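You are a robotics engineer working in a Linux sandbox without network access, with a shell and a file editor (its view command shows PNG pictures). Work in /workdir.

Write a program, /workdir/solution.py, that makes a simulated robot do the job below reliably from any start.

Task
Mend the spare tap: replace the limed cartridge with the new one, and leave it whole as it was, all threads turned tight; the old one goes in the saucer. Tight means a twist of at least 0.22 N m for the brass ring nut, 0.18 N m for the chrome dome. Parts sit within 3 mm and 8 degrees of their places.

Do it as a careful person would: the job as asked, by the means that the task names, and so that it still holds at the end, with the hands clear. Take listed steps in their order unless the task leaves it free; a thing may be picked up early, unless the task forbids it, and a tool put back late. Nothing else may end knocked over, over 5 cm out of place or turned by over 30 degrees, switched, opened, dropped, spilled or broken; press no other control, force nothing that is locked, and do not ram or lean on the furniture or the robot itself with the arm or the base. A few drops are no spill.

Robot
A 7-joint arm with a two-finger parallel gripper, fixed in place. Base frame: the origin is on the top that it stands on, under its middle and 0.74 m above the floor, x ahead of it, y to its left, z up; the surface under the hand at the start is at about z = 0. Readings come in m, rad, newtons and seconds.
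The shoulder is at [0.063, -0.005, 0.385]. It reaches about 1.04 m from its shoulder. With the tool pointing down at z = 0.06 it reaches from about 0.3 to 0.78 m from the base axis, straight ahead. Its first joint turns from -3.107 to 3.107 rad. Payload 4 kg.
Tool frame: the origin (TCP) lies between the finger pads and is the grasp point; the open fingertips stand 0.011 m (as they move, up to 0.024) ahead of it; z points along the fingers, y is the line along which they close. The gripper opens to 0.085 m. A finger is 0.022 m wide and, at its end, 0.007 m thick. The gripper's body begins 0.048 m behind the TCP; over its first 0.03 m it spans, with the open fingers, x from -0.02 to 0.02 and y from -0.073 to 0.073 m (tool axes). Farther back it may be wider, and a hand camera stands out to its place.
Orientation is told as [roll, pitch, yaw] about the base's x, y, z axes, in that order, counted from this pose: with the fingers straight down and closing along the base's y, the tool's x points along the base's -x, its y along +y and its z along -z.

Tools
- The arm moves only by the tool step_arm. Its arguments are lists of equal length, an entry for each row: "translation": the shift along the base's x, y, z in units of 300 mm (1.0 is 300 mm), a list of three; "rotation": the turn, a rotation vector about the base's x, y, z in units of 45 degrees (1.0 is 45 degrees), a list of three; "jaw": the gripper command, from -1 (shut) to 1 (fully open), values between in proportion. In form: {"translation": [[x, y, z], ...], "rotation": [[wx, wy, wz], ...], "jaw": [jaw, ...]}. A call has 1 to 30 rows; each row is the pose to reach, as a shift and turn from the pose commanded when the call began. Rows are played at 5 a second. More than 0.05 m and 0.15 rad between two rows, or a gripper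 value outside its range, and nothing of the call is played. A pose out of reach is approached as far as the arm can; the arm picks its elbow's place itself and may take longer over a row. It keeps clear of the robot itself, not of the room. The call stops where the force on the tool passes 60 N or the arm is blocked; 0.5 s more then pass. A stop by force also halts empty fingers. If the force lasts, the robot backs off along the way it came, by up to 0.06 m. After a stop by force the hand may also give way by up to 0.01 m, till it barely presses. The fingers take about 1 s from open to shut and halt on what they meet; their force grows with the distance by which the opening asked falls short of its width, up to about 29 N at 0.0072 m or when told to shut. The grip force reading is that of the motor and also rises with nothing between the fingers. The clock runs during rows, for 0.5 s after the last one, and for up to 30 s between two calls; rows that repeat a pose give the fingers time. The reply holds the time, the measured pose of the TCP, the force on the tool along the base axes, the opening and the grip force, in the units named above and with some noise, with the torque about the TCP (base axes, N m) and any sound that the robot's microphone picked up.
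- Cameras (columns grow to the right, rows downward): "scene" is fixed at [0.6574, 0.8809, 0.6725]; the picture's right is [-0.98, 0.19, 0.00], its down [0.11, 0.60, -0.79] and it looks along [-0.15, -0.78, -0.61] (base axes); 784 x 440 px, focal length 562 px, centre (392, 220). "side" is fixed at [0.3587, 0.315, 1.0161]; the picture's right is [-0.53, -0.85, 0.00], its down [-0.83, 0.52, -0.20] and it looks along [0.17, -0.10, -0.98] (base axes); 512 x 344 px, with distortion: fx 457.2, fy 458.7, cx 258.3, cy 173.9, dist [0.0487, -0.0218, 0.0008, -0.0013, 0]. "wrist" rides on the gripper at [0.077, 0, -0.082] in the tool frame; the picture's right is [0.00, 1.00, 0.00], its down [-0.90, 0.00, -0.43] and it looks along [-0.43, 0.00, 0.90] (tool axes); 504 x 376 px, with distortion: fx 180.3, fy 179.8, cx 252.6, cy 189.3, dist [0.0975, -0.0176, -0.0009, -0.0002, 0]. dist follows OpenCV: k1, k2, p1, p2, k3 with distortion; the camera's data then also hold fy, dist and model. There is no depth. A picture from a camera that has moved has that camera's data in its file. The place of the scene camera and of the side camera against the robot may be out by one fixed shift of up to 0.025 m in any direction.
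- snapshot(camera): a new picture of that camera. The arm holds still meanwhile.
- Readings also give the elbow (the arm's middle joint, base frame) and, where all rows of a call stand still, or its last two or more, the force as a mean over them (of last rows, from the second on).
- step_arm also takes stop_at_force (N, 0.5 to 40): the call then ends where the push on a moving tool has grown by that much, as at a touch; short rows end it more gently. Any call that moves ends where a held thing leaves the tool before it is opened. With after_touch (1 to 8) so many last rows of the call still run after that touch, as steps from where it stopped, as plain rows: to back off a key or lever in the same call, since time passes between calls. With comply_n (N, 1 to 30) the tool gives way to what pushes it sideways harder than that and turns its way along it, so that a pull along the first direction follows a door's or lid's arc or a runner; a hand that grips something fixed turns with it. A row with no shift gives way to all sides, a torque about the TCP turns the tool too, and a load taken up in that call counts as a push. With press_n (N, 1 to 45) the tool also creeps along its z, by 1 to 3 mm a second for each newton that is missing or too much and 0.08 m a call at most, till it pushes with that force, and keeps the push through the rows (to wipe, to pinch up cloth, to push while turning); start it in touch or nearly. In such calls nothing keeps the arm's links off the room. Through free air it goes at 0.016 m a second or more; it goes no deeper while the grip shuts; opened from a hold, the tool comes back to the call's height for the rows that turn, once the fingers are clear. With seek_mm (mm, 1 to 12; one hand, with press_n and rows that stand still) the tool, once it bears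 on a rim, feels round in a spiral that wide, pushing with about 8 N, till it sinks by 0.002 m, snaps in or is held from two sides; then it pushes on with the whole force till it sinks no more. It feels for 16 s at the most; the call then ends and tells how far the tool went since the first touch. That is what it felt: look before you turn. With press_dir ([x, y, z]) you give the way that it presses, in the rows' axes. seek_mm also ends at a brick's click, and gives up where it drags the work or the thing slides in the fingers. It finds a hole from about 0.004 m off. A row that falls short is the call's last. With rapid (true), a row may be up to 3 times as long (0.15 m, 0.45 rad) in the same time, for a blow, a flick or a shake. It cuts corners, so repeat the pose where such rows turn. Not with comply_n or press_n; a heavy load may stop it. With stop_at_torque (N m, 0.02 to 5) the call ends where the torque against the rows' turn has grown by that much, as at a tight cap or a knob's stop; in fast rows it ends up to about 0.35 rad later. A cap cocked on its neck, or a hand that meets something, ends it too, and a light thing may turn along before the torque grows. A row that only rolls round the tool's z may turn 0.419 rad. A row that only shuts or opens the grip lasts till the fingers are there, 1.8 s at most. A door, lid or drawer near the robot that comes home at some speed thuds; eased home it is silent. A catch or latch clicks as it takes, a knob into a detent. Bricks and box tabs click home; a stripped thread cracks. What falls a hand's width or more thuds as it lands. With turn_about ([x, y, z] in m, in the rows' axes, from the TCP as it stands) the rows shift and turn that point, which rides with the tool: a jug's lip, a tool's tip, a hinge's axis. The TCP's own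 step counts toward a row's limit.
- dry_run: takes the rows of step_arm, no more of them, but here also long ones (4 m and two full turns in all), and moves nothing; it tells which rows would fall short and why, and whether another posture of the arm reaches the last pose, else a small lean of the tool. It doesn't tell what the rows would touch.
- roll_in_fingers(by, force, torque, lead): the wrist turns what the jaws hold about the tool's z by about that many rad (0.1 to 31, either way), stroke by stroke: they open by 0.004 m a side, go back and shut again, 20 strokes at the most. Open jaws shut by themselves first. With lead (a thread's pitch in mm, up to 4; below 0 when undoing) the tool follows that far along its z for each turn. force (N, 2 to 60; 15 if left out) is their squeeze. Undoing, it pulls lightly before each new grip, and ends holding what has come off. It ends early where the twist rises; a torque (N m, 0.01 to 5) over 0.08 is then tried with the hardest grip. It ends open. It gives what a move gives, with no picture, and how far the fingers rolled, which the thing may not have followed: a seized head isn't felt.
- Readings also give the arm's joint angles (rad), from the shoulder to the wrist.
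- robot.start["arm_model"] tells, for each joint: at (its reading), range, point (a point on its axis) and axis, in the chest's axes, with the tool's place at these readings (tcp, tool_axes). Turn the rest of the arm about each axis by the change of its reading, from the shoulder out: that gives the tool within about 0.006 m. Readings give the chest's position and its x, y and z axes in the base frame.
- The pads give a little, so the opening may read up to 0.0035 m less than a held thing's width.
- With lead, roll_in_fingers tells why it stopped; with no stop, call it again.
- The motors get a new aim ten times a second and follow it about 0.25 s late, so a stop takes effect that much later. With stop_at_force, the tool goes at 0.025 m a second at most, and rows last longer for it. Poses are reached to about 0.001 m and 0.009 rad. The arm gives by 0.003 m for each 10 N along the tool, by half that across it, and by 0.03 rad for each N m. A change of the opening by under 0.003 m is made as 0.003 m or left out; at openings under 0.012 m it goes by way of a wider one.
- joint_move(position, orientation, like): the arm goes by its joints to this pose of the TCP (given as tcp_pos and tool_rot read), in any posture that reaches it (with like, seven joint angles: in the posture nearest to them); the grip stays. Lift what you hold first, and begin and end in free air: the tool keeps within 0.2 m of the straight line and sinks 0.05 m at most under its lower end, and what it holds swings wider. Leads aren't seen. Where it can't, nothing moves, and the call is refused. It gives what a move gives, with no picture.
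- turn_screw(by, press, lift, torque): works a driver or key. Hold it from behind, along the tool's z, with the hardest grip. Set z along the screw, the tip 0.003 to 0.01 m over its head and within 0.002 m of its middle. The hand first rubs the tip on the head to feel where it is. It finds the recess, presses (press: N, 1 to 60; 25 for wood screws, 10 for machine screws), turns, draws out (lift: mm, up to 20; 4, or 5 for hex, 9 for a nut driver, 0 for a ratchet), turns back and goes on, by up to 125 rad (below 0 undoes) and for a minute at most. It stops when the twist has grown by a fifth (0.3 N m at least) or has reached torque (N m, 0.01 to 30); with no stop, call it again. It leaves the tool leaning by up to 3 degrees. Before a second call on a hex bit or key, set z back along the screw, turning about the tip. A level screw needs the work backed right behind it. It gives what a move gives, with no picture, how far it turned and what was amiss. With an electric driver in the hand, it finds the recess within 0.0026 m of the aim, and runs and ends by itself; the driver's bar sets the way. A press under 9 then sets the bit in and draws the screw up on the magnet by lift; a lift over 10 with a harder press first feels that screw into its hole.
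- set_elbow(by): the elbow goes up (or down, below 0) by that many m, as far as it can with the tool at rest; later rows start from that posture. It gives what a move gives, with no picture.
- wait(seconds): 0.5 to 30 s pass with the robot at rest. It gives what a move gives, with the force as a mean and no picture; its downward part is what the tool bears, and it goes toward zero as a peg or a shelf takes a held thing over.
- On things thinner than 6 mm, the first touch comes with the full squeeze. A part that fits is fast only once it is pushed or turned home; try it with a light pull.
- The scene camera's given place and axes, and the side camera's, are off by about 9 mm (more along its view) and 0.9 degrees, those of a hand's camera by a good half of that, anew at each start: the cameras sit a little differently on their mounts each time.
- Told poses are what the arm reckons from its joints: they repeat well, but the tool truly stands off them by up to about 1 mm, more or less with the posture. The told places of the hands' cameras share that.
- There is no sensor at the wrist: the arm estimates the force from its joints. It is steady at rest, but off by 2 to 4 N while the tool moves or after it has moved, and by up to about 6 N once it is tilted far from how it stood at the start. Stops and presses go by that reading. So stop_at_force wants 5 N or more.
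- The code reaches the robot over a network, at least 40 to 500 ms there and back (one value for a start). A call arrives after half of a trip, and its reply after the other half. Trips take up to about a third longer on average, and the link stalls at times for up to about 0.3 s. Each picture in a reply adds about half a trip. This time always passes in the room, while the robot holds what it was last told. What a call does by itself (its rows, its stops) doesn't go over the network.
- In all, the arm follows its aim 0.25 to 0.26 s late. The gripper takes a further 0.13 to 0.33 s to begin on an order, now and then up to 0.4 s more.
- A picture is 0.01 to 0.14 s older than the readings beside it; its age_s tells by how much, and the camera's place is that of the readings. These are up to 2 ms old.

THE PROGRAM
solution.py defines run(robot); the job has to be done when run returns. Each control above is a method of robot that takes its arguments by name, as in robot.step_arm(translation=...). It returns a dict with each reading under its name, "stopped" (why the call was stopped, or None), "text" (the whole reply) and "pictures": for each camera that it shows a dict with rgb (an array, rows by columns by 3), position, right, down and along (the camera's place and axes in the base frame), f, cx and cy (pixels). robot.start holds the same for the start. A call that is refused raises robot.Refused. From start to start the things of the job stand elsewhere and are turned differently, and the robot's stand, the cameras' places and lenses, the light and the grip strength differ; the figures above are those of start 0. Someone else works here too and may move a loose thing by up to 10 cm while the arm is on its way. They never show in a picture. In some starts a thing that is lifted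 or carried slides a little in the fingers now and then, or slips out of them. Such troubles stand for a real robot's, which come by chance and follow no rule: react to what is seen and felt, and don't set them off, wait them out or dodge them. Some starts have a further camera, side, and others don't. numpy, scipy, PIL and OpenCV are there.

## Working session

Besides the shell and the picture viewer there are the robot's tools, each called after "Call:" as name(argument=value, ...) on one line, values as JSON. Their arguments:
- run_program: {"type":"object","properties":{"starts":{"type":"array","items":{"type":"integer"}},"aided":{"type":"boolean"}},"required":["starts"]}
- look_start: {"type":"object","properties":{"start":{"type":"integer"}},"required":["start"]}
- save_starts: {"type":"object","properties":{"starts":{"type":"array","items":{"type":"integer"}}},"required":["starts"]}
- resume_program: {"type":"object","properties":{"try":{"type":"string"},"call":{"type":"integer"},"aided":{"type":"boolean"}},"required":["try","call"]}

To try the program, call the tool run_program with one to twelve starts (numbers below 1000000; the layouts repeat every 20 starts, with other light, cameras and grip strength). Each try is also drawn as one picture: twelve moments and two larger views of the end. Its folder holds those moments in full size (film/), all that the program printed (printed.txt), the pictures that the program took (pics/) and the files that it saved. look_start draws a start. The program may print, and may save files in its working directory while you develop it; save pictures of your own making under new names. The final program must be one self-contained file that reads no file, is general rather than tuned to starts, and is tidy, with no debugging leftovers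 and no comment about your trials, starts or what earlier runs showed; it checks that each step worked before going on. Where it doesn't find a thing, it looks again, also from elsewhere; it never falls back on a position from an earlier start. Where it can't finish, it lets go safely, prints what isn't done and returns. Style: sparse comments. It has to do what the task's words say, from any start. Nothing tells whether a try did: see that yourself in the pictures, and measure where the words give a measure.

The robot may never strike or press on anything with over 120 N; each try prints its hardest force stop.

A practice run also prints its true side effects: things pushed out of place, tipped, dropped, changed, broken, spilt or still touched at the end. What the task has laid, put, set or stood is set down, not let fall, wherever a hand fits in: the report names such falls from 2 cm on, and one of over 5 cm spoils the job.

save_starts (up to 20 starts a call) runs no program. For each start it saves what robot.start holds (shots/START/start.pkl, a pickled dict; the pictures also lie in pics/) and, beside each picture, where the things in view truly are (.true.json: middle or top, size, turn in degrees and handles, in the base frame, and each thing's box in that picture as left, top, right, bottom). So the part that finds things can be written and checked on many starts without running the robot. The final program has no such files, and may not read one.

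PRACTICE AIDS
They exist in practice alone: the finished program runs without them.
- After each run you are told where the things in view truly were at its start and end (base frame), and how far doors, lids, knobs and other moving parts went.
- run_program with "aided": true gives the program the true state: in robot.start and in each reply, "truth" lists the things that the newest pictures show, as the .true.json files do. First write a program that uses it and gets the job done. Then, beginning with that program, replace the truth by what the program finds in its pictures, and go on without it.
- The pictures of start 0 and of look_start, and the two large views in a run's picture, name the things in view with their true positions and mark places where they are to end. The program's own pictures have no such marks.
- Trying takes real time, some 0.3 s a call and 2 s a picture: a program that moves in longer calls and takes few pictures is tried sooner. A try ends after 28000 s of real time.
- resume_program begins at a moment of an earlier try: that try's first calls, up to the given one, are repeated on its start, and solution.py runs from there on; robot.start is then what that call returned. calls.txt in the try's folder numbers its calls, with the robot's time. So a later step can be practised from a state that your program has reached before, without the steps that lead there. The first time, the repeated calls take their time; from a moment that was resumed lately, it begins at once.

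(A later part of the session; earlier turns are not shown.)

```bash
        return score > .08 and norm(middle - mark) < .003 and abs(wrap(yaw - tap.yaw)) < .14


EOF
cat > dev/src/i_hand.py <<'EOF'
TURNING_LEAN = -.45


class Hand:
    """Takes, carries and sets down the parts; hold is the pose of the held one in the tool's frame."""

    def __init__(self, arm, eyes):
        self.arm, self.eyes = arm, eyes
        self.part = self.hold = self.width = self.lean = self.square = None
        self.chance = np.random.default_rng(0)

    @property
    def pose(self):
        return Pose(self.arm.tool(self.hold.p), self.arm.tool.axes @ self.hold.axes)

    @property
    def twist(self):
        """By how much the hand's heading differs from the way that the part points."""
        return -bearing(attitude(0., self.lean) @ self.hold.axes[:, 0])

    def close_on(self, part, p, heading, lean, opening, above):
        arm = self.arm
        arm.opening = min(opening, WIDE_OPEN)
        arm.travel(flat(p, min(p[2] + above, TRAVEL)), heading, lean)
        arm.centre_over(p)
        if arm.lower(p[2]) > p[2] + .003:
            raise Trouble(f'the fingers met something over the {part.name}')
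        arm.centre_over(p)
        tool = arm.tool
        arm.set_fingers(0.)
        if arm.gap < .004:
            raise Trouble(f'the fingers did not find the {part.name}')
        self.hold = Pose(tool.local(part.pose.p), tool.axes.T @ part.pose.axes)
        self.hold.p[1] -= self.hold(up(part.waist))[1] * (abs(self.hold.axes[1, 2]) < .5)
        self.part, self.width, self.lean, self.square = part, arm.gap, lean, False

    def grasp(self, part, heading, lean=0.):
        """Take an upright part at its grip."""
        p = part.pose.p + up(part.grip + tip_depth(lean) - TCP_TO_TIPS)
        p -= max(TCP_TO_TIPS * np.sin(lean) - .011 * np.cos(lean), 0) * way(heading)
        self.close_on(part, p, heading, lean, part.width + .025, .038)
        if abs(self.width - part.width) > .0025:
            self.part = None
            raise Trouble(f'the fingers did not close on the {part.name}')
        self.square = not lean

    def holding(self):
        return self.part and abs(self.arm.gap - self.width) < (.0025 if self.square else .4 * self.width)

    def check(self):
        if not self.holding():
            raise Trouble(f'the {self.part.name} has left the fingers')

    def lift(self):
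        arm, part = self.arm, self.part
        start = arm.aim.p
        arm.go(start + up(.009), step=.0015, rest=2)
        if part.in_tap and arm.height < start[2] + .005:
            arm.go(start)
            raise Trouble(f'the {part.name} still holds to the tap')
        part.in_tap, part.pose = False, None
        arm.rise(TRAVEL)
        self.check()

    def see_foot(self):
        """A part may slide in the fingers: see how far it stands out now, and give the height of its lowest point."""
        arm, part = self.arm, self.part
        self.check()
        if self.square:
            self.hold.p[2] = part.grip + .007
            _, pose = fit([arm.look()], part.shape, self.pose, [shift(up(1.))], [(.011, .001)])
            self.hold.p[2] = arm.tool.local(pose.p)[2]
        return part.shape.lowest(self.pose)

    def underside(self, heading, lean):
        """From the TCP to the point under the part's waist, level with its lowest point."""
        axes = attitude(heading, lean)
        pose = Pose(axes @ self.hold.p, axes @ self.hold.axes)
        return flat(pose(up(self.part.waist)), self.part.shape.lowest(pose))

    def bring(self, p, heading, lean, above):
        """Hold the part that high over p; gives the height of the tool with the part at p."""
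        arm = self.arm
        if norm(flat(p - self.pose.p)) > .01 or lean != arm.lean:
            arm.travel(flat(p - self.underside(heading, lean), TRAVEL), heading, lean)
        self.see_foot()
        goal = p - self.underside(heading, lean)
        arm.go(goal + up(above), heading, lean)
        arm.centre_over(p, self.hold(up(self.part.waist)))
        self.check()
        return goal[2]

    def release(self):
        part, arm, pose = self.part, self.arm, self.pose
        if not part.in_tap:
            part.pose = part.shape.resting(flat(pose(part.shape.middle)), pose.yaw_axes() if pose.tilt < .5 else pose.axes)
        self.part = None
        arm.set_fingers(self.width + .025)
        arm.rise(arm.height + .04, slowly=.003)

    def set_down(self, p, heading, lean):
        """Gives False, with the part still held, where it meets something on the way down."""
        z = self.bring(p, heading, lean, .07)
        self.arm.lower(z - .012)
        if self.see_foot() > p[2] + (.012 if self.square else .025):
            return False
        self.release()
        return True

    def park(self, turn=0.):
        """Set the part down in the open, with the hand leaning further by turn."""
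        bench, part, lean = self.eyes.bench, self.part, self.lean + turn
        for _ in range(4):
            p, heading = bench.parking(part, -self.underside(0., lean)[2], lean, self.twist)
            if self.set_down(p, heading, lean):
                return
            bench.taken.append(p)
            self.lift()
        raise Trouble(f'there is no free place for the {part.name}')

    def stray_grips(self, part):
        """Ways to take a part as it lies: (TCP, heading, lean, width, the turn that would help to right it)."""
        pose = part.pose
        axis, floor = pose.axes[:, 2], part.shape.lowest(pose)
        across = (pose(up(part.waist)), 2 * part.radius)
        if abs(axis[2]) < .5:
            ways = [(bearing(axis) + side, pose(up(part.height / 2)), part.height, False) for side in (PI / 2, -PI / 2)]
            ways += [(bearing(axis) + side, *across, not side) for side in (0, PI) if not part.has_handle]
        elif part.has_handle:
            ways = [(pose.yaw + side + twist, *across, axis[2] < 0 and not side) for side in (0, PI) for twist in steps(.4, .2)]
        else:
            ways = [(heading, *across, axis[2] < 0) for heading in steps(PI, .3)]
        for (heading, middle, width, rights), lean in itertools.product(ways, (TURNING_LEAN, 0., .3, .55, .8)):
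            back = max(floor + tip_depth(lean) + .002 - middle[2], 0.) / np.cos(lean)
            p = middle - back * attitude(heading, lean)[:, 2]
            yield p, heading, lean, width, 0.
            if rights and lean == TURNING_LEAN:
                yield p + .01 * way(heading), heading, lean, width, PI / 2

    def rearrange(self, part):
        """Bring a part that lies badly one step nearer to standing upright in the open."""
        bench = self.eyes.bench

        def merit(grip):
            p, heading, lean, _, turn = grip
            helps = turn and bench.leeways(p, heading, lean, part).min() > 0
            return bench.ease(p, heading, lean, part) - .01 * abs(lean) + .1 * helps + .005 * self.chance.random()

        p, heading, lean, width, turn = max(self.stray_grips(part), key=merit)
        self.close_on(part, p, heading, lean, width + .022, TRAVEL)
        self.lift()
        self.park(turn)

    def pick_off_tap(self, part):
        """A part that is nowhere on the table may have fallen back on to the tap."""
        tap = self.eyes.find_tap()
        part.pose = Pose(tap.p + up(part.seat + .003), tap.yaw)
        p = part.pose.p + up(part.grip if part.pitch or part.has_handle else .06)
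        try:
            self.close_on(part, p, tap.yaw, 0., 2 * part.radius + .03, TRAVEL)
        finally:
            part.pose = None
        part.in_tap = True
        self.lift()
        self.park()

    def fetch(self, part):
        """Have a loose part stand upright where the hand can take it, and know just where."""
        for _ in range(8):
            if part.pose and part.pose.tilt < .1 and part.pose.p[2] < .003 and self.eyes.inspect(part):
                return
            self.eyes.search(part)
            if not part.pose:
                self.pick_off_tap(part)
            elif part.pose.tilt < .1 and part.pose.p[2] < .003 and self.eyes.inspect(part):
                return
            else:
                self.rearrange(part)
        raise Trouble(f'the {part.name} does not come to stand')

    def let_go(self):
        """Put down what is still held, and get the hand clear."""
        if self.holding() and not self.part.in_tap:
            self.arm.withdraw()
            self.park()
        self.part = None
        with suppress(Trouble):
            self.arm.set_fingers(self.arm.gap + .02)
        self.arm.withdraw()


EOF
git -C /workdir status >/dev/null 2>&1; rm dev/src/i_job.py; cat > dev/src/j_job.py <<'EOF'
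class Job:
    def __init__(self, robot):
        self.arm = Arm(robot)
        self.lever, self.dome, self.nut, self.old, self.new = self.parts = make_parts()
        self.eyes = Eyes(self.arm, self.parts)
        self.hand = Hand(self.arm, self.eyes)

    @property
    def bench(self):
        return self.eyes.bench

    def survey(self):
        if not self.bench:
            self.eyes.survey()
        self.hand.fetch(self.new)
        self.eyes.find_saucer()

    def holds_fast(self):
        """Try the held part with a light pull."""
        arm = self.arm
        start = arm.tool.p
        arm.go(flat(arm.aim.p, start[2] + .004), step=.0015, rest=2)
        fast = arm.height - start[2] < .002
        if fast:
            arm.go(flat(arm.aim.p, start[2]))
        return fast

    def grip_afresh(self, z, wrist=None):
        """Let go of a part on the tap and take it again, at that height and with that turn of the wrist."""
        arm = self.arm
        arm.set_fingers(self.hand.width + .018)
        arm.go(flat(arm.aim.p, z))
        if wrist is not None:
            arm.roll(wrist - arm.wrist)
        arm.centre_over(self.bench.tap.p)
        arm.set_fingers(0.)
        self.hand.check()

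    def unscrew(self, part):
        arm = self.arm
        for stroke in range(8):
            if not self.holds_fast():
                return
            part.threaded = max(part.threaded, stroke * 5.2)
            self.grip_afresh(arm.height, -2.6)
            arm.go(flat(arm.aim.p, arm.height + .0015))
            arm.roll(5.2)
            self.hand.check()
            arm.go(flat(arm.aim.p, arm.height))
        raise Trouble(f'the {part.name} does not come off')

    def take(self, part, lean=0.):
        """Get a part into the hand, from the tap or from wherever it stands."""
        if part.in_tap:
            tap = self.eyes.find_tap()
            part.pose = Pose(tap.p + up(part.seat), tap.yaw)
        else:
            self.hand.fetch(part)
        tap, pose = self.bench.tap, part.pose
        if part.has_handle:
            twists = steps(.4, .2)
        else:
            twists = steps(PI, .2) if part.pitch else np.arange(4) * PI / 2
        twist = max(twists, key=lambda twist: (
            self.bench.ease(pose.p + up(part.grip), pose.yaw + twist, lean, part)
            - .02 * abs(twist) * part.has_handle
            - .004 * abs(wrap(pose.yaw + twist - self.arm.heading))
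            - .05 * (abs(wrap(tap.yaw + twist - azimuth(tap.p))) > 2.8 and not part.pitch)))
        self.hand.grasp(part, pose.yaw + twist, lean)
        if part.in_tap and part.pitch:
            self.unscrew(part)
        self.hand.lift()

    def take_off(self, part):
        if part.in_tap:
            self.take(part)
            self.hand.park()
        self.hand.fetch(part)

    def discard(self, part):
        hand = self.hand
        if not part.in_tap and self.eyes.saucer_is_filled():
            return
        self.take(part, reaching_lean(self.bench.saucer.p))
        self.eyes.find_saucer(hand.lean)
        saucer = self.bench.saucer.p
        if not hand.set_down(saucer + up(.005), azimuth(saucer), hand.lean):
            raise Trouble('the cartridge met something over the saucer')
        if not self.eyes.saucer_is_filled():
            raise Trouble('the cartridge is not in the saucer')

    def insert(self, part):
        arm, hand, tap = self.arm, self.hand, self.bench.tap
        heading = tap.yaw + hand.twist
        if part.pitch:
            heading = max(steps(PI, .2), key=lambda one: self.bench.ease(tap.p + up(part.seat + part.grip), one))
        tries = [(np.zeros(3), 0.)] + [(.0018 * way(heading + k * PI / 2), 0.) for k in range(4)]
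        tries += [(np.zeros(3), turn) for turn in (.07, -.07) if not part.pitch]
        for offset, turn in tries:
            z = hand.bring(tap.p + offset + up(part.seat), heading + turn, 0., .04)
            arm.lower(z - .005)
            if hand.see_foot() < part.seat + .007:
                part.in_tap = True
                return
            arm.rise(z + .04, slowly=.004)
        raise Trouble(f'the {part.name} does not go on')

    def tighten(self, part):
        arm, rolled = self.arm, 0.
        self.grip_afresh(part.seat + part.grip + .003)
        arm.lower(arm.height - .005)
        for _ in range(6):
            rolled += arm.roll_in_fingers(by=25, force=30, lead=part.pitch * 1000, torque=.3)
            if arm.reply['stopped'] and rolled > part.threaded - 1:
                break
        else:
            raise Trouble(f'the {part.name} does not run down its thread')
        self.grip_afresh(part.seat + part.grip + .001, 1.)
        arm.go(turn=-.35, swing=.02, stop_at_torque=.5)
        if not self.holds_fast():
            raise Trouble(f'the {part.name} has not taken the thread')

    def press_home(self, part):
        arm = self.arm
        self.grip_afresh(part.seat + part.grip + .002)
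        for _ in range(3):
            if 'snap' not in arm.heard:
                arm.go(flat(arm.aim.p, part.seat + part.grip - .014), stop_at_force=35)
            if 'snap' in arm.heard:
                arm.go(flat(arm.aim.p, part.seat + part.grip))
                return
            arm.go(flat(arm.aim.p, part.seat + part.grip + .006), step=.002)
        raise Trouble(f'the {part.name} does not snap on')

    def put_on(self, part):
        if not part.in_tap:
            self.eyes.find_tap()
        self.take(part)
        self.arm.heard = ''
        self.insert(part)
        if part.pitch:
            self.tighten(part)
        if part is self.lever:
            self.press_home(part)
        self.hand.release()
        if part is self.lever and not self.eyes.lever_sits_right():
            raise Trouble('the lever does not sit as it did')

    def attempt(self, name, step, *arguments):
        for _ in range(5):
            try:
                step(*arguments)
                return True
            except (Trouble, self.arm.robot.Refused) as trouble:
                print(f'{name}: {trouble}')
            for _ in range(3):
                with suppress(Trouble, self.arm.robot.Refused):
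                    self.hand.let_go()
                    break
        return False

    def run(self):
        plan = [('find the things', self.survey)]
        plan += [(f'take off the {part.name}', self.take_off, part) for part in (self.lever, self.dome, self.nut)]
        plan += [('put the old cartridge in the saucer', self.discard, self.old)]
        plan += [(f'fit the {part.name}', self.put_on, part) for part in (self.new, self.nut, self.dome, self.lever)]
        while plan and self.attempt(*plan[0]):
            plan.pop(0)
        if plan:
            print('Not done:', '; '.join(name for name, *_ in plan))
        else:
            self.arm.rise(.33)
            print('Done.')


def run(robot):
    Job(robot).run()
EOF
python3 - <<'EOF'
def sub(f,a,b,n=1):
    s=open('/workdir/dev/src/'+f).read(); assert s.count(a)>=1,(f,a); open('/workdir/dev/src/'+f,'w').write(s.replace(a,b,n))
sub('d_find.py','BOARD_END, BOARD_SIDE, BOARD_TOP = .095, .065, .0475\nMARK_HEIGHT = .025','BOARD_END, BOARD_SIDE, BOARD_TOP, BOARD_AHEAD = .095, .065, .0475, .02\nMARK_HEIGHT = .182')
sub('d_find.py','def find_blue(view, middle, half, count=1):','def find_blue(view, middle, half):')
sub('d_find.py','return [found[:2] for found in peaks(np.where(in_reach(points), score, np.nan), points, .05, count)]','return peaks(np.where(in_reach(points), score, np.nan), points, .05, 1)[0][:2]')
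sub('d_find.py','''def find_board(view, middle, half, count=1):
    """Dark oblongs of the board's size on wood, as (score, pose of the middle); their front may be either end."""''','''def find_board(view, middle, half, count):
    """Dark oblongs of the board's size on wood, as (score, middle)."""''')
sub('d_find.py','''    yaws, scores = np.arange(24) * PI / 24, []
    for yaw in yaws:''','''    scores = []
    for yaw in np.arange(24) * PI / 24:''')
sub('d_find.py','''    scores = np.nan_to_num(scores, nan=-9.)
    return [(score, Pose(flat(centre), yaws[scores[:, row, column].argmax()])) for score, centre, (row, column)
            in peaks(np.where(in_reach(points), scores.max(0), np.nan), points, .08, count)]''','''    scores = np.where(in_reach(points), np.nan_to_num(scores, nan=-9.).max(0), np.nan)
    return [(score, flat(centre)) for score, centre in peaks(scores, points, .08, count)]''')
sub('d_find.py','found.append((float(score[index]), points[index], index))','found.append((float(score[index]), points[index]))')
sub('d_find.py',')[0][:2]',')[0]',5)
sub('e_fit.py','score, centre, _ = peaks','score, centre = peaks')
sub('g_bench.py','for merit, p, _ in peaks','for merit, p in peaks')
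sub('h_eyes.py','for score, p, _ in peaks','for score, p in peaks')
sub('b_shape.py',"self.pose, self.in_tap, self.threaded = None, name != 'new cartridge', 0.","self.pose, self.in_tap, self.lost, self.threaded = None, name != 'new cartridge', False, 0.")
sub('i_hand.py',"pose.yaw_axes() if","yawed(pose.yaw) if")
f='/workdir/dev/debug.py'; s=open(f).read()
s=s.replace("JOB[0] and JOB[0].held and TN[JOB[0].held.name]","JOB[0] and JOB[0].hand.part and TN[JOB[0].hand.part.name]")
s=s.replace("held=j.held and j.held.name, foot=None if j.foot is None else j.foot.copy(), twist=j.twist,","held=j.hand.part and j.hand.part.name, hold=j.hand.hold and (j.hand.hold.p.copy(), j.hand.hold.axes),")
s=s.replace("(View, Shape, Job, Eyes, Arm, Bench)","(View, Shape, Job, Eyes, Arm, Bench, Hand)")
s=s.replace("'find_saucer', 'find_blue')","'fit_resting')").replace("('fit', 'find_mark'","('find_mark'")
s=s.replace("'look_from', 'best_heading')","'look_from', 'board_guesses', 'saucer_guesses', 'odd_spots')")
s=s.replace("not in ('__init__', 'run', 'holding', 'check_hold'): trace(Job, n)","not in ('__init__', 'run', 'attempt'): trace(Job, n)\nfor n, f in list(vars(Hand).items()):\n    if callable(f) and n not in ('__init__', 'holding', 'check', 'underside', 'stray_grips'): trace(Hand, n)\n_fit = fit\ndef fit(*a):\n    r = _fit(*a)\n    if not STACK[-1].startswith('fit_resting'): log('fit', fmt(r))\n    return r")
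s=s.replace("'q7', o['joint angles'][6], ex[:200])","'q7', o['joint angles'][6], 'el %.2f' % (np.subtract(o['elbow'], SHOULDER) @ way(azimuth(np.array(o['tcp_pos'])) + PI / 2)), ex[:200])")
s=s.replace("print(traceback.format_exc()[-700:])","log(traceback.format_exc()); builtins.print(traceback.format_exc()[-200:])")
open(f,'w').write(s)
f='/workdir/dev/events.py'; s=open(f).read()
s=s.replace("|inspect|find_saucer)","|inspect|find_saucer|close_on|search)").replace("if sub=='grasp': base=None","if sub=='close_on': base=None")
open(f,'w').write(s)
EOF
echo "before(Hand, 'let_go', extra_look('recover'))" > dev/hooks.py; dev/build.sh; python3 -m pyflakes solution.py 2>&1 | head
```

```text
1420 solution.py
python3.13: No module named pyflakes
```

Call:
run_program(starts=[21,22,6,45,59,3], aided=true)

```text
start 21: the program ran to its end; ended at 1804 s after 716 calls; force stops 0; side effects: none; picture: runs/027_start21/film.png
truly, at the start (base frame, m): spare tap body middle [0.468, -0.118, 0.067], turned 149.0 degrees; new cartridge middle [0.21, -0.195, 0.033], turned 170.0 degrees; chrome dome middle [0.428, -0.094, 0.137], turned 149.0 degrees; chrome lever middle [0.459, -0.113, 0.173], turned 149.0 degrees; scrap top [0.738, -0.199, 0.005], turned 170.0 degrees; spare tap leaflet middle [0.262, -0.4, 0.133], turned -175.0 degrees
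truly, at the end (base frame, m): spare tap body middle [0.439, -0.097, 0.067], turned 148.0 degrees; new cartridge middle [0.398, -0.072, 0.139], turned 148.0 degrees; chrome dome middle [0.399, -0.073, 0.137], turned 171.0 degrees; chrome lever middle [0.43, -0.092, 0.173], turned 148.0 degrees; limed cartridge middle [0.738, -0.2, 0.038], turned 73.0 degrees; scrap top [0.738, -0.199, 0.005], turned 170.0 degrees; spare tap leaflet middle [0.262, -0.4, 0.133], turned -175.0 degrees
take off the dome: the move was stopped (left the tool)
take off the dome: the dome still holds to the tap
fit the nut: the move was stopped (left the tool)
fit the lever: the move was stopped (left the tool)
Done.
t 1803.7 calls 716 pics 119

start 22: the program ran to its end; ended at 822 s after 423 calls; force stops 0; side effects: none; picture: runs/027_start22/film.png
truly, at the start (base frame, m): spare tap body middle [0.61, 0.098, 0.067], turned -137.0 degrees; new cartridge middle [0.432, 0.038, 0.033], turned -129.0 degrees; chrome dome middle [0.576, 0.066, 0.137], turned -137.0 degrees; chrome lever middle [0.602, 0.091, 0.173], turned -137.0 degrees; scrap top [0.809, 0.334, 0.005], turned -114.0 degrees
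truly, at the end (base frame, m): spare tap body middle [0.61, 0.098, 0.067], turned -137.0 degrees; new cartridge middle [0.574, 0.066, 0.139], turned -137.0 degrees; chrome dome middle [0.576, 0.066, 0.137], turned -177.0 degrees; chrome lever middle [0.602, 0.091, 0.173], turned -137.0 degrees; limed cartridge middle [0.806, 0.332, 0.038], turned -157.0 degrees; scrap top [0.809, 0.334, 0.005], turned -114.0 degrees; spare tap leaflet middle [0.634, -0.165, 0.133], turned -134.0 degrees
fit the nut: the move was stopped (left the tool)
Done.
t 821.8 calls 423 pics 59

start 6: the program ran to its end; ended at 900 s after 438 calls; force stops 0; side effects: none; picture: runs/027_start6/film.png
truly, at the start (base frame, m): spare tap body middle [0.539, 0.192, 0.067], turned -124.0 degrees; new cartridge middle [0.365, 0.114, 0.033], turned -148.0 degrees; chrome dome middle [0.513, 0.153, 0.137], turned -124.0 degrees; chrome lever middle [0.533, 0.183, 0.173], turned -124.0 degrees; scrap top [0.693, 0.41, 0.005], turned -141.0 degrees
truly, at the end (base frame, m): spare tap body middle [0.539, 0.192, 0.067], turned -124.0 degrees; new cartridge middle [0.512, 0.152, 0.139], turned -124.0 degrees; chrome dome middle [0.513, 0.153, 0.137], turned -64.0 degrees; chrome lever middle [0.533, 0.183, 0.173], turned -124.0 degrees; limed cartridge middle [0.693, 0.409, 0.038], turned -147.0 degrees; scrap top [0.693, 0.41, 0.005], turned -141.0 degrees; spare tap leaflet middle [0.618, -0.041, 0.133], turned -134.0 degrees
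fit the nut: the move was stopped (left the tool)
Done.
t 900.2 calls 438 pics 62

start 45: the program ran to its end; ended at 1876 s after 759 calls; force stops 0; side effects: none; picture: runs/027_start45/film.png
truly, at the start (base frame, m): spare tap body middle [0.05, 0.497, 0.067], turned -113.0 degrees; new cartridge middle [0.131, 0.251, 0.033], turned -73.0 degrees; chrome dome middle [0.032, 0.454, 0.137], turned -113.0 degrees; chrome lever middle [0.046, 0.488, 0.173], turned -113.0 degrees; scrap top [0.139, 0.793, 0.005], turned -55.0 degrees
truly, at the end (base frame, m): spare tap body middle [0.05, 0.497, 0.067], turned -113.0 degrees; new cartridge middle [-0.107, 0.533, 0.033], turned -74.0 degrees; brass ring nut middle [0.032, 0.454, 0.134], turned -113.0 degrees; chrome dome middle [0.032, 0.454, 0.137], turned -113.0 degrees; chrome lever middle [-0.125, 0.357, 0.012], turned -63.0 degrees; limed cartridge middle [0.031, 0.453, 0.139], turned -113.0 degrees; scrap top [0.139, 0.793, 0.005], turned -55.0 degrees
find the things: the move was stopped (blocked)
take off the lever: the move was stopped (left the tool)
take off the lever: the move was stopped (blocked)
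take off the lever: the fingers met something over the lever
take off the lever: the lever does not come to stand
take off the lever: the move was stopped (blocked)
Not done: take off the lever; take off the dome; take off the nut; put the old cartridge in the saucer; fit the new cartridge; fit the nut; fit the dome; fit the lever
t 1876.3 calls 731 pics 99

start 59: the program ran to its end; ended at 749 s after 395 calls; force stops 0; side effects: none; picture: runs/027_start59/film.png
truly, at the start (base frame, m): spare tap body middle [0.388, 0.257, 0.067], turned 21.0 degrees; new cartridge middle [0.645, 0.297, 0.033], turned 7.0 degrees; chrome dome middle [0.431, 0.274, 0.137], turned 21.0 degrees; chrome lever middle [0.397, 0.261, 0.173], turned 21.0 degrees; scrap top [0.105, 0.341, 0.005], turned 27.0 degrees; spare tap leaflet middle [0.47, 0.53, 0.133], turned 0.0 degrees; saucer middle [0.105, 0.341, 0.011], turned 27.0 degrees
truly, at the end (base frame, m): spare tap body middle [0.388, 0.258, 0.067], turned 21.0 degrees; new cartridge middle [0.432, 0.275, 0.139], turned 21.0 degrees; chrome dome middle [0.431, 0.274, 0.137], turned 68.0 degrees; chrome lever middle [0.397, 0.261, 0.173], turned 21.0 degrees; limed cartridge middle [0.106, 0.343, 0.038], turned 83.0 degrees; scrap top [0.105, 0.341, 0.005], turned 27.0 degrees; spare tap leaflet middle [0.47, 0.53, 0.133], turned 0.0 degrees; saucer middle [0.105, 0.341, 0.011], turned 27.0 degrees
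Done.
t 749.3 calls 395 pics 52

start 3: the program ran to its end; ended at 853 s after 392 calls; force stops 0; side effects: none; picture: runs/027_start3/film.png
truly, at the start (base frame, m): spare tap body middle [0.554, 0.108, 0.067], turned -104.0 degrees; new cartridge middle [0.358, -0.034, 0.033], turned -140.0 degrees; chrome dome middle [0.543, 0.063, 0.137], turned -104.0 degrees; chrome lever middle [0.551, 0.098, 0.173], turned -104.0 degrees; scrap top [0.737, 0.27, 0.005], turned -133.0 degrees; spare tap leaflet middle [0.561, -0.225, 0.133], turned -136.0 degrees
truly, at the end (base frame, m): spare tap body middle [0.554, 0.108, 0.067], turned -104.0 degrees; new cartridge middle [0.542, 0.062, 0.139], turned -103.0 degrees; chrome dome middle [0.543, 0.063, 0.137], turned -80.0 degrees; chrome lever middle [0.551, 0.098, 0.173], turned -104.0 degrees; scrap top [0.737, 0.27, 0.005], turned -133.0 degrees; spare tap leaflet middle [0.561, -0.225, 0.133], turned -136.0 degrees
Done.
t 852.8 calls 392 pics 50
```

```bash
cd /workdir; ls; ls dev dev/src; wc -l dev/src/*.py; python3 dev/events.py 027
```

```text
__pycache__
dev
pics
runs
shots
solution.py
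start0
dev:
aided1.py
build.sh
debug.py
events.py
exp1.py
exp2.py
exp3.py
exp4.py
exp5.py
geo.py
hooks.py
lib.py
lib0.py
lib1.py
mont.py
src
src_v1
src_v2
t_change.py
t_hold.py
t_lever.py
t_rest.py
t_shapes.py

dev/src:
a_geo.py
b_shape.py
c_view.py
d_find.py
e_fit.py
f_arm.py
g_bench.py
h_eyes.py
i_hand.py
j_job.py
   96 dev/src/a_geo.py
  110 dev/src/b_shape.py
   58 dev/src/c_view.py
  107 dev/src/d_find.py
  119 dev/src/e_fit.py
  148 dev/src/f_arm.py
   81 dev/src/g_bench.py
  243 dev/src/h_eyes.py
  191 dev/src/i_hand.py
  177 dev/src/j_job.py
 1330 total
027_start3
    take_off dome/bring#134 SLIDE dr1 dz-5 tilt1 (z 0.235>0.235)
    take_off nut/lift#216 SLIDE dr0 dz-3 tilt1 (z 0.160>0.168)
027_start6
    take_off nut/bring#216 SLIDE dr1 dz-3 tilt1 (z 0.236>0.235)
    put_on nut/lift#287 SLIDE dr1 dz-210 tilt0 (z 0.033>0.235)
    !fit the nut: the move was stopped (left the tool)
027_start21
    survey/bring#69 SLIDE dr-0 dz-4 tilt1 (z 0.235>0.099)
    take_off dome/lift#160 SLIDE dr0 dz-16 tilt0 (z 0.154>0.163)
    take_off dome/lift#161 MOVED spare tap body [ 0.468 -0.118  0.067]>[ 0.441 -0.098  0.067] t0
    take_off dome/lift#161 MOVED brass ring nut [ 0.428 -0.094  0.134]>[ 0.401 -0.073  0.134] t0
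    take_off dome/lift#161 SLIDE dr35 dz-72 tilt0 (z 0.163>0.235)
    take_off dome/lift#161 MOVED limed cartridge [ 0.427 -0.093  0.139]>[ 0.4   -0.073  0.139] t0
    !take off the dome: the move was stopped (left the tool)
    !take off the dome: the dome still holds to the tap
    take_off dome/inspect#302 MOVED chrome dome [ 0.561 -0.264  0.019]>[ 0.557 -0.321  0.019] t0
    put_on nut/lift#499 SLIDE dr1 dz-212 tilt0 (z 0.033>0.235)
    !fit the nut: the move was stopped (left the tool)
    put_on lever/lift#623 SLIDE dr-21 dz-131 tilt0 (z 0.033>0.155)
    !fit the lever: the move was stopped (left the tool)
    put_on lever/bring#689 SLIDE dr0 dz-3 tilt4 (z 0.235>0.235)
    put_on lever/bring#701 SLIDE dr-2 dz1 tilt0 (z 0.184>0.184)
027_start22
    discard old/bring#243 SLIDE dr1 dz-6 tilt1 (z 0.250>0.234)
    put_on nut/bring#289 SLIDE dr21 dz-212 tilt0 (z 0.235>0.235)
    !fit the nut: the move was stopped (left the tool)
027_start45
    !find the things: the move was stopped (blocked)
    take_off lever/lift#131 SLIDE dr27 dz-154 tilt133 (z 0.190>0.235)
    !take off the lever: the move was stopped (left the tool)
    let_go/lift#133 SLIDE dr84 dz21 tilt76 (z 0.235>0.235)
    let_go/lift#133 MOVED chrome lever [-0.117  0.467  0.094]>[-0.254  0.492  0.009] t179
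    !take off the lever: the move was stopped (blocked)
    !take off the lever: the fingers met something over the lever
    take_off lever/bring#237 SLIDE dr0 dz-3 tilt178 (z 0.235>0.235)
    take_off lever/bring#240 SLIDE dr1 dz4 tilt176 (z 0.096>0.032)
    take_off lever/bring#269 SLIDE dr-0 dz-3 tilt179 (z 0.236>0.235)
    take_off lever/bring#271 SLIDE dr1 dz2 tilt176 (z 0.097>0.027)
    take_off lever/bring#327 SLIDE dr0 dz-4 tilt179 (z 0.235>0.097)
    take_off lever/bring#330 SLIDE dr-1 dz3 tilt176 (z 0.097>0.027)
    take_off lever/bring#355 SLIDE dr0 dz-2 tilt179 (z 0.235>0.235)
    take_off lever/bring#358 SLIDE dr0 dz2 tilt176 (z 0.096>0.026)
    !take off the lever: the lever does not come to stand
    take_off lever/bring#655 SLIDE dr1 dz-6 tilt176 (z 0.096>0.031)
    take_off lever/bring#713 SLIDE dr6 dz19 tilt128 (z 0.235>0.235)
    take_off lever/bring#714 SLIDE dr-8 dz16 tilt86 (z 0.235>0.240)
    take_off lever/bring#714 MOVED spare tap leaflet [0.334 0.27  0.133]>[0.324 0.286 0.133] t0
    !take off the lever: the move was stopped (blocked)
    let_go/bring#718 SLIDE dr8 dz-26 tilt151 (z 0.239>0.323)
    let_go/bring#718 MOVED spare tap leaflet [0.324 0.284 0.133]>[0.316 0.298 0.133] t0
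    let_go/bring#720 SLIDE dr-5 dz-10 tilt176 (z 0.330>0.234)
    !Not done: take off the lever; take off the dome; take off the nu
027_start59
```

```bash
cd /workdir; cat dev/src/a_geo.py dev/src/b_shape.py dev/src/c_view.py
```

```text
"""Swap the cartridge of the spare tap: lever, dome and nut come off, and go back on tight."""
import itertools
from contextlib import suppress

import cv2
import numpy as np
from scipy.optimize import least_squares
from scipy.spatial.transform import Rotation

PI = np.pi
SHOULDER = np.array([.063, 0., .385])
CAMERA_IN_TOOL = np.array([.077, 0., -.082])
CAMERA_AXES = Rotation.from_matrix([[0, -.903, -.43], [1, 0, 0], [0, -.43, .903]]).as_matrix()
HAND_ROW = 222
WRIST_TO_TCP, TCP_TO_TIPS, WRIST_RANGE, WIDE_OPEN = .31, .024, 3.2, .085
TRAVEL, LOOKOUT = .235, .43
READING_AXES = np.diag([-1., 1., -1.])
POINTING_DOWN = np.diag([1., -1., -1.])


def up(z):
    return np.array([0., 0., z])


def way(angle):
    return np.stack([np.cos(angle), np.sin(angle), 0. * angle], -1)


def flat(p, z=0.):
    return np.array([p[0], p[1], z])


def wrap(angle):
    return (angle + PI) % (2 * PI) - PI


def norm(v):
    return np.linalg.norm(v, axis=-1)


def bearing(v):
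    return np.arctan2(v[..., 1], v[..., 0])


def azimuth(p):
    return bearing(p - SHOULDER)


def turned(rotvec):
    return Rotation.from_rotvec(rotvec).as_matrix()


def yawed(angle):
    return turned(up(angle))


def attitude(heading, lean=0.):
    """Tool axes with the camera towards heading and the fingers leaning that way."""
    return yawed(heading) @ turned([0., -lean, 0.]) @ POINTING_DOWN


def best(found):
    return max(found, key=lambda one: one[0])


def lattice(*axes):
    return np.stack(np.meshgrid(*axes, indexing='ij'), -1).reshape(-1, len(axes))


def steps(half, step):
    n = int(round(half / step))
    return np.arange(-n, n + 1) * step


class Pose:
    """Place of a thing's foot and its axes; x points the way of the spout when it is built in."""

    def __init__(self, p, axes=0.):
        self.p = np.array(p, float)
        self.axes = yawed(axes) if np.ndim(axes) == 0 else axes

    def __call__(self, points):
        return np.asarray(points) @ self.axes.T + self.p

    def local(self, points):
        return (np.asarray(points) - self.p) @ self.axes

    @property
    def yaw(self):
        return bearing(self.axes[:, 0])

    @property
    def tilt(self):
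        return np.arccos(np.clip(self.axes[2, 2], -1, 1))


class Lathe:
    """A turned solid, from its section: (radius, height) in mm and whether that corner shows as a line."""

    def __init__(self, *corners):
        section = np.array(corners)[:, :2] / 1000
        ahead = np.roll(section, -1, 0) - section
        normals = np.stack([ahead[:, 1], -ahead[:, 0]], 1) / norm(ahead)[:, None]
        angles = np.arange(48) * PI / 24

        def spin(pair, offset=0.):
            return pair[0] * way(angles + offset) + up(pair[1])

        rows = []
        for i, corner in enumerate(section):
            if corner[0] > 0:
                rows.append((spin(corner), way(angles + PI / 2), spin(normals[i - 1]), spin(normals[i]), corners[i][2]))
            count = int(np.ceil(norm(ahead[i]) / .003)) if normals[i, 0] > .3 else 0
            for k in range(count):
                rows.append((spin(corner + ahead[i] * (k + .5) / count), spin(ahead[i] / norm(ahead[i])),
                             spin(normals[i], -PI / 48), spin(normals[i], PI / 48), 0))
        self.edges = [np.concatenate([np.broadcast_to(row[k], (48, 3)) for row in rows]) for k in range(5)]
        mask = cv2.fillPoly(np.zeros((900, 400), np.uint8), [np.round(section * 4000).astype(np.int32)], 1)
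        self.mask = cv2.erode(mask, np.ones((5, 5), np.uint8)) > 0

    def holds(self, points):
        row = np.clip(points[..., 2] * 4000, 0, 899).astype(int)
        column = np.clip(norm(points[..., :2]) * 4000, 0, 399).astype(int)
        return self.mask[row, column] & (points[..., 2] > .0005)


class Bar:
    """A box, from its middle and half sizes in mm; its x end is raised by the angle rise."""

    def __init__(self, middle, half, rise=0., pitch=.003):
        self.pose = Pose(np.array(middle) / 1000, turned([0., -rise, 0.]))
        self.half = np.array(half) / 1000
        rows = []
        for i, a, b in itertools.product(range(3), (-1, 1), (-1, 1)):
            along, first, second = (self.pose.axes[:, (i + k) % 3] for k in range(3))
            middle = self.pose.p + a * first * self.half[(i + 1) % 3] + b * second * self.half[(i + 2) % 3]
            count = max(1, int(2 * self.half[i] / pitch))
            for k in range(count):
                point = middle + along * self.half[i] * ((2 * k + 1) / count - 1)
                rows.append((point, along, a * first, b * second, np.ones(3)))
        self.edges = list(np.array(rows).transpose(1, 0, 2))

    def holds(self, points):
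        return (abs(self.pose.local(points)) < self.half - .0005).all(-1)


class Shape:
    def __init__(self, *solids):
        self.solids = solids
        self.points, self.tangents, self.left, self.right, sharp = (
            np.concatenate([solid.edges[k] for solid in solids]) for k in range(5))
        self.sharp = sharp[:, 0] > 0
        self.middle = (self.points.min(0) + self.points.max(0)) / 2

    def lowest(self, pose):
        return pose(self.points)[:, 2].min()

    def resting(self, p, axes):
        """The pose with these axes in which the shape has its middle over p and rests at p's height."""
        return Pose(p - flat(axes @ self.middle, self.lowest(Pose(np.zeros(3), axes))), axes)

    def outline(self, eye):
        """Points and directions of the edges that show from the place eye (in the shape's frame)."""
        sight = eye - self.points
        sight /= norm(sight)[:, None]
        left, right = (sight * self.left).sum(1) > 0, (sight * self.right).sum(1) > 0
        shown = np.flatnonzero((left != right) | (self.sharp & left))
        path = self.points[shown, None] + sight[shown, None] * np.arange(0, .06, .001)[:, None]
        shown = shown[~np.any([solid.holds(path).any(1) for solid in self.solids], 0)]
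        return self.points[shown], self.tangents[shown]


class Part:
    """Heights count from the foot: waist is that of its widest round, grip that of the TCP when it is built in.

    seat is the height of the foot in the tap, width the opening at the grip, and rests are the ways it can lie.
    """

    def __init__(self, name, shape, rests, radius, height, waist, seat, grip, width, pitch=0.):
        self.name, self.shape, self.rests = name, shape, [np.eye(3)] + rests
        self.radius, self.height, self.waist = radius, height, waist
        self.seat, self.grip, self.width, self.pitch = seat, grip, width, pitch
        self.pose, self.in_tap, self.lost, self.threaded = None, name != 'new cartridge', False, 0.
        self.has_handle = name == 'lever'


def make_parts():
    lever = Shape(Lathe((0, 0, 0), (20.5, 0, 1), (20.5, 22, 1), (0, 25, 0)), Bar((54.5, 0, 23), (37.5, 7.5, 3), .13))
    dome = Shape(Lathe((24.5, 0, 1), (26.5, 0, 1), (26.5, 24, 0), (26, 30, 1), (14.8, 37.75, 1), (14.8, 37, 0),
                       (24.5, 27, 0)))
    nut = Shape(Lathe((21, 0, 1), (23.25, 0, 1), (23, 19.5, 1), (13, 19.5, 1), (13, 17, 0), (21, 17, 0)))
    body = Lathe((0, 0, 0), (17, 0, 1), (17, 34.75, 1), (12.25, 34.75, 0), (12.25, 49.75, 1), (0, 49.75, 0))
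    cartridge = Shape(body, Bar((0, 0, 57.75), (4.4, 4.4, 8)), Bar((-18.5, 0, 21), (2, 2.5, 9)))
    lying, upturned = turned([0, PI / 2, 0]), turned([0, PI, 0])
    lever_rests = [turned([0, PI + .07, 0])] + [turned([0, .14, 0]) @ turned([side, 0, 0]) for side in (PI / 2, -PI / 2)]
    return (Part('lever', lever, lever_rests, .021, .032, .012, .157, .024, .042),
            Part('dome', dome, [lying, upturned], .0265, .038, .015, .118, .027, .053, .0015),
            Part('nut', nut, [lying, upturned], .024, .0195, .01, .124, .0235, .0475, .0015),
            Part('old cartridge', cartridge, [lying], .0175, .066, .02, .106, .074, .009),
            Part('new cartridge', cartridge, [lying], .0175, .066, .02, .106, .074, .009))


BOARD = Shape(Bar((0, 0, 46.5), (95, 65, 1), pitch=.005))
SAUCER = Shape(Lathe((0, 0, 0), (40, 0, 0), (61, 22, 1), (40, 5, 0), (0, 5, 0)))


class View:
    """One picture with its camera model; colours count only in the first rows, above the fingers."""

    def __init__(self, picture, shift=np.zeros(3), mount=np.zeros(6), rows=HAND_ROW):
        self.rgb = picture['rgb'].astype(np.float32)
        self.log = np.log(self.rgb + 12)
        self.log[rows:] = np.nan
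        self.told = Pose(np.array(picture['position']) - shift, Rotation.from_matrix(
            np.array([picture['right'], picture['down'], picture['along']], float).T).as_matrix())
        self.focal = np.array([picture['f'], picture.get('fy') or picture['f']])
        self.centre = np.array([picture['cx'], picture['cy']]) - .5
        self.dist = np.zeros(5) if picture.get('dist') is None else np.array(picture['dist'])
        self.tensor = None
        self.remount(mount)

    def remount(self, mount):
        self.camera = Pose(self.told(mount[:3]), self.told.axes @ turned(mount[3:6]))

    def tool(self):
        axes = self.told.axes @ CAMERA_AXES.T
        return Pose(self.told.p - axes @ CAMERA_IN_TOOL, axes)

    def pixel(self, points):
        q = self.camera.local(points)
        depth = np.maximum(q[..., 2], 1e-6)
        x, y = q[..., 0] / depth, q[..., 1] / depth
        k1, k2, p1, p2, k3 = self.dist
        r = np.minimum(x * x + y * y, 3.5)
        gain = 1 + r * (k1 + r * (k2 + r * k3))
        bent = [x * gain + 2 * p1 * x * y + p2 * (r + 2 * x * x), y * gain + p1 * (r + 2 * y * y) + 2 * p2 * x * y]
        return np.clip(np.stack(bent, -1) * self.focal + self.centre, -9000, 9000)

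    @staticmethod
    def sample(image, pixels, outside=0.):
        return cv2.remap(image, pixels.astype(np.float32), None, cv2.INTER_LINEAR, borderValue=(outside,) * 4)

    def plan(self, middle, half, step):
        """Log colours on a level square about middle (rows along x), NaN where nothing shows."""
        offsets = steps(half, step)
        points = middle + lattice(offsets, offsets, [0.]).reshape(len(offsets), -1, 3)
        return self.sample(self.log, self.pixel(points), np.nan), points

    def contrast(self, points, tangents):
        """How well the picture shows an edge at each point, running the way of its tangent."""
        if self.tensor is None:
            fine = cv2.GaussianBlur(cv2.resize(self.rgb, None, fx=2, fy=2, interpolation=cv2.INTER_CUBIC), (0, 0), 1.4)
            level = cv2.GaussianBlur(fine.mean(2), (0, 0), 12)[..., None] + 15
            gx, gy = (cv2.Sobel(fine, -1, *order, scale=.25) / level for order in ((1, 0), (0, 1)))
            self.tensor = np.stack([(gx * gx).mean(2), (gx * gy).mean(2), (gy * gy).mean(2)], -1)
        pixels = self.pixel(points)
        run = self.pixel(points + .001 * tangents) - pixels
        x, y = np.moveaxis(run / (norm(run)[..., None] + 1e-9), -1, 0)
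        xx, xy, yy = np.moveaxis(self.sample(self.tensor, 2 * pixels + .5), -1, 0)
        along = np.clip(x * x * xx + 2 * x * y * xy + y * y * yy, 0, None)
        across = np.clip(xx + yy - along, 0, None)
        return np.log1p(np.clip(np.sqrt(across) - np.sqrt(along), 0, None) / .04)
```

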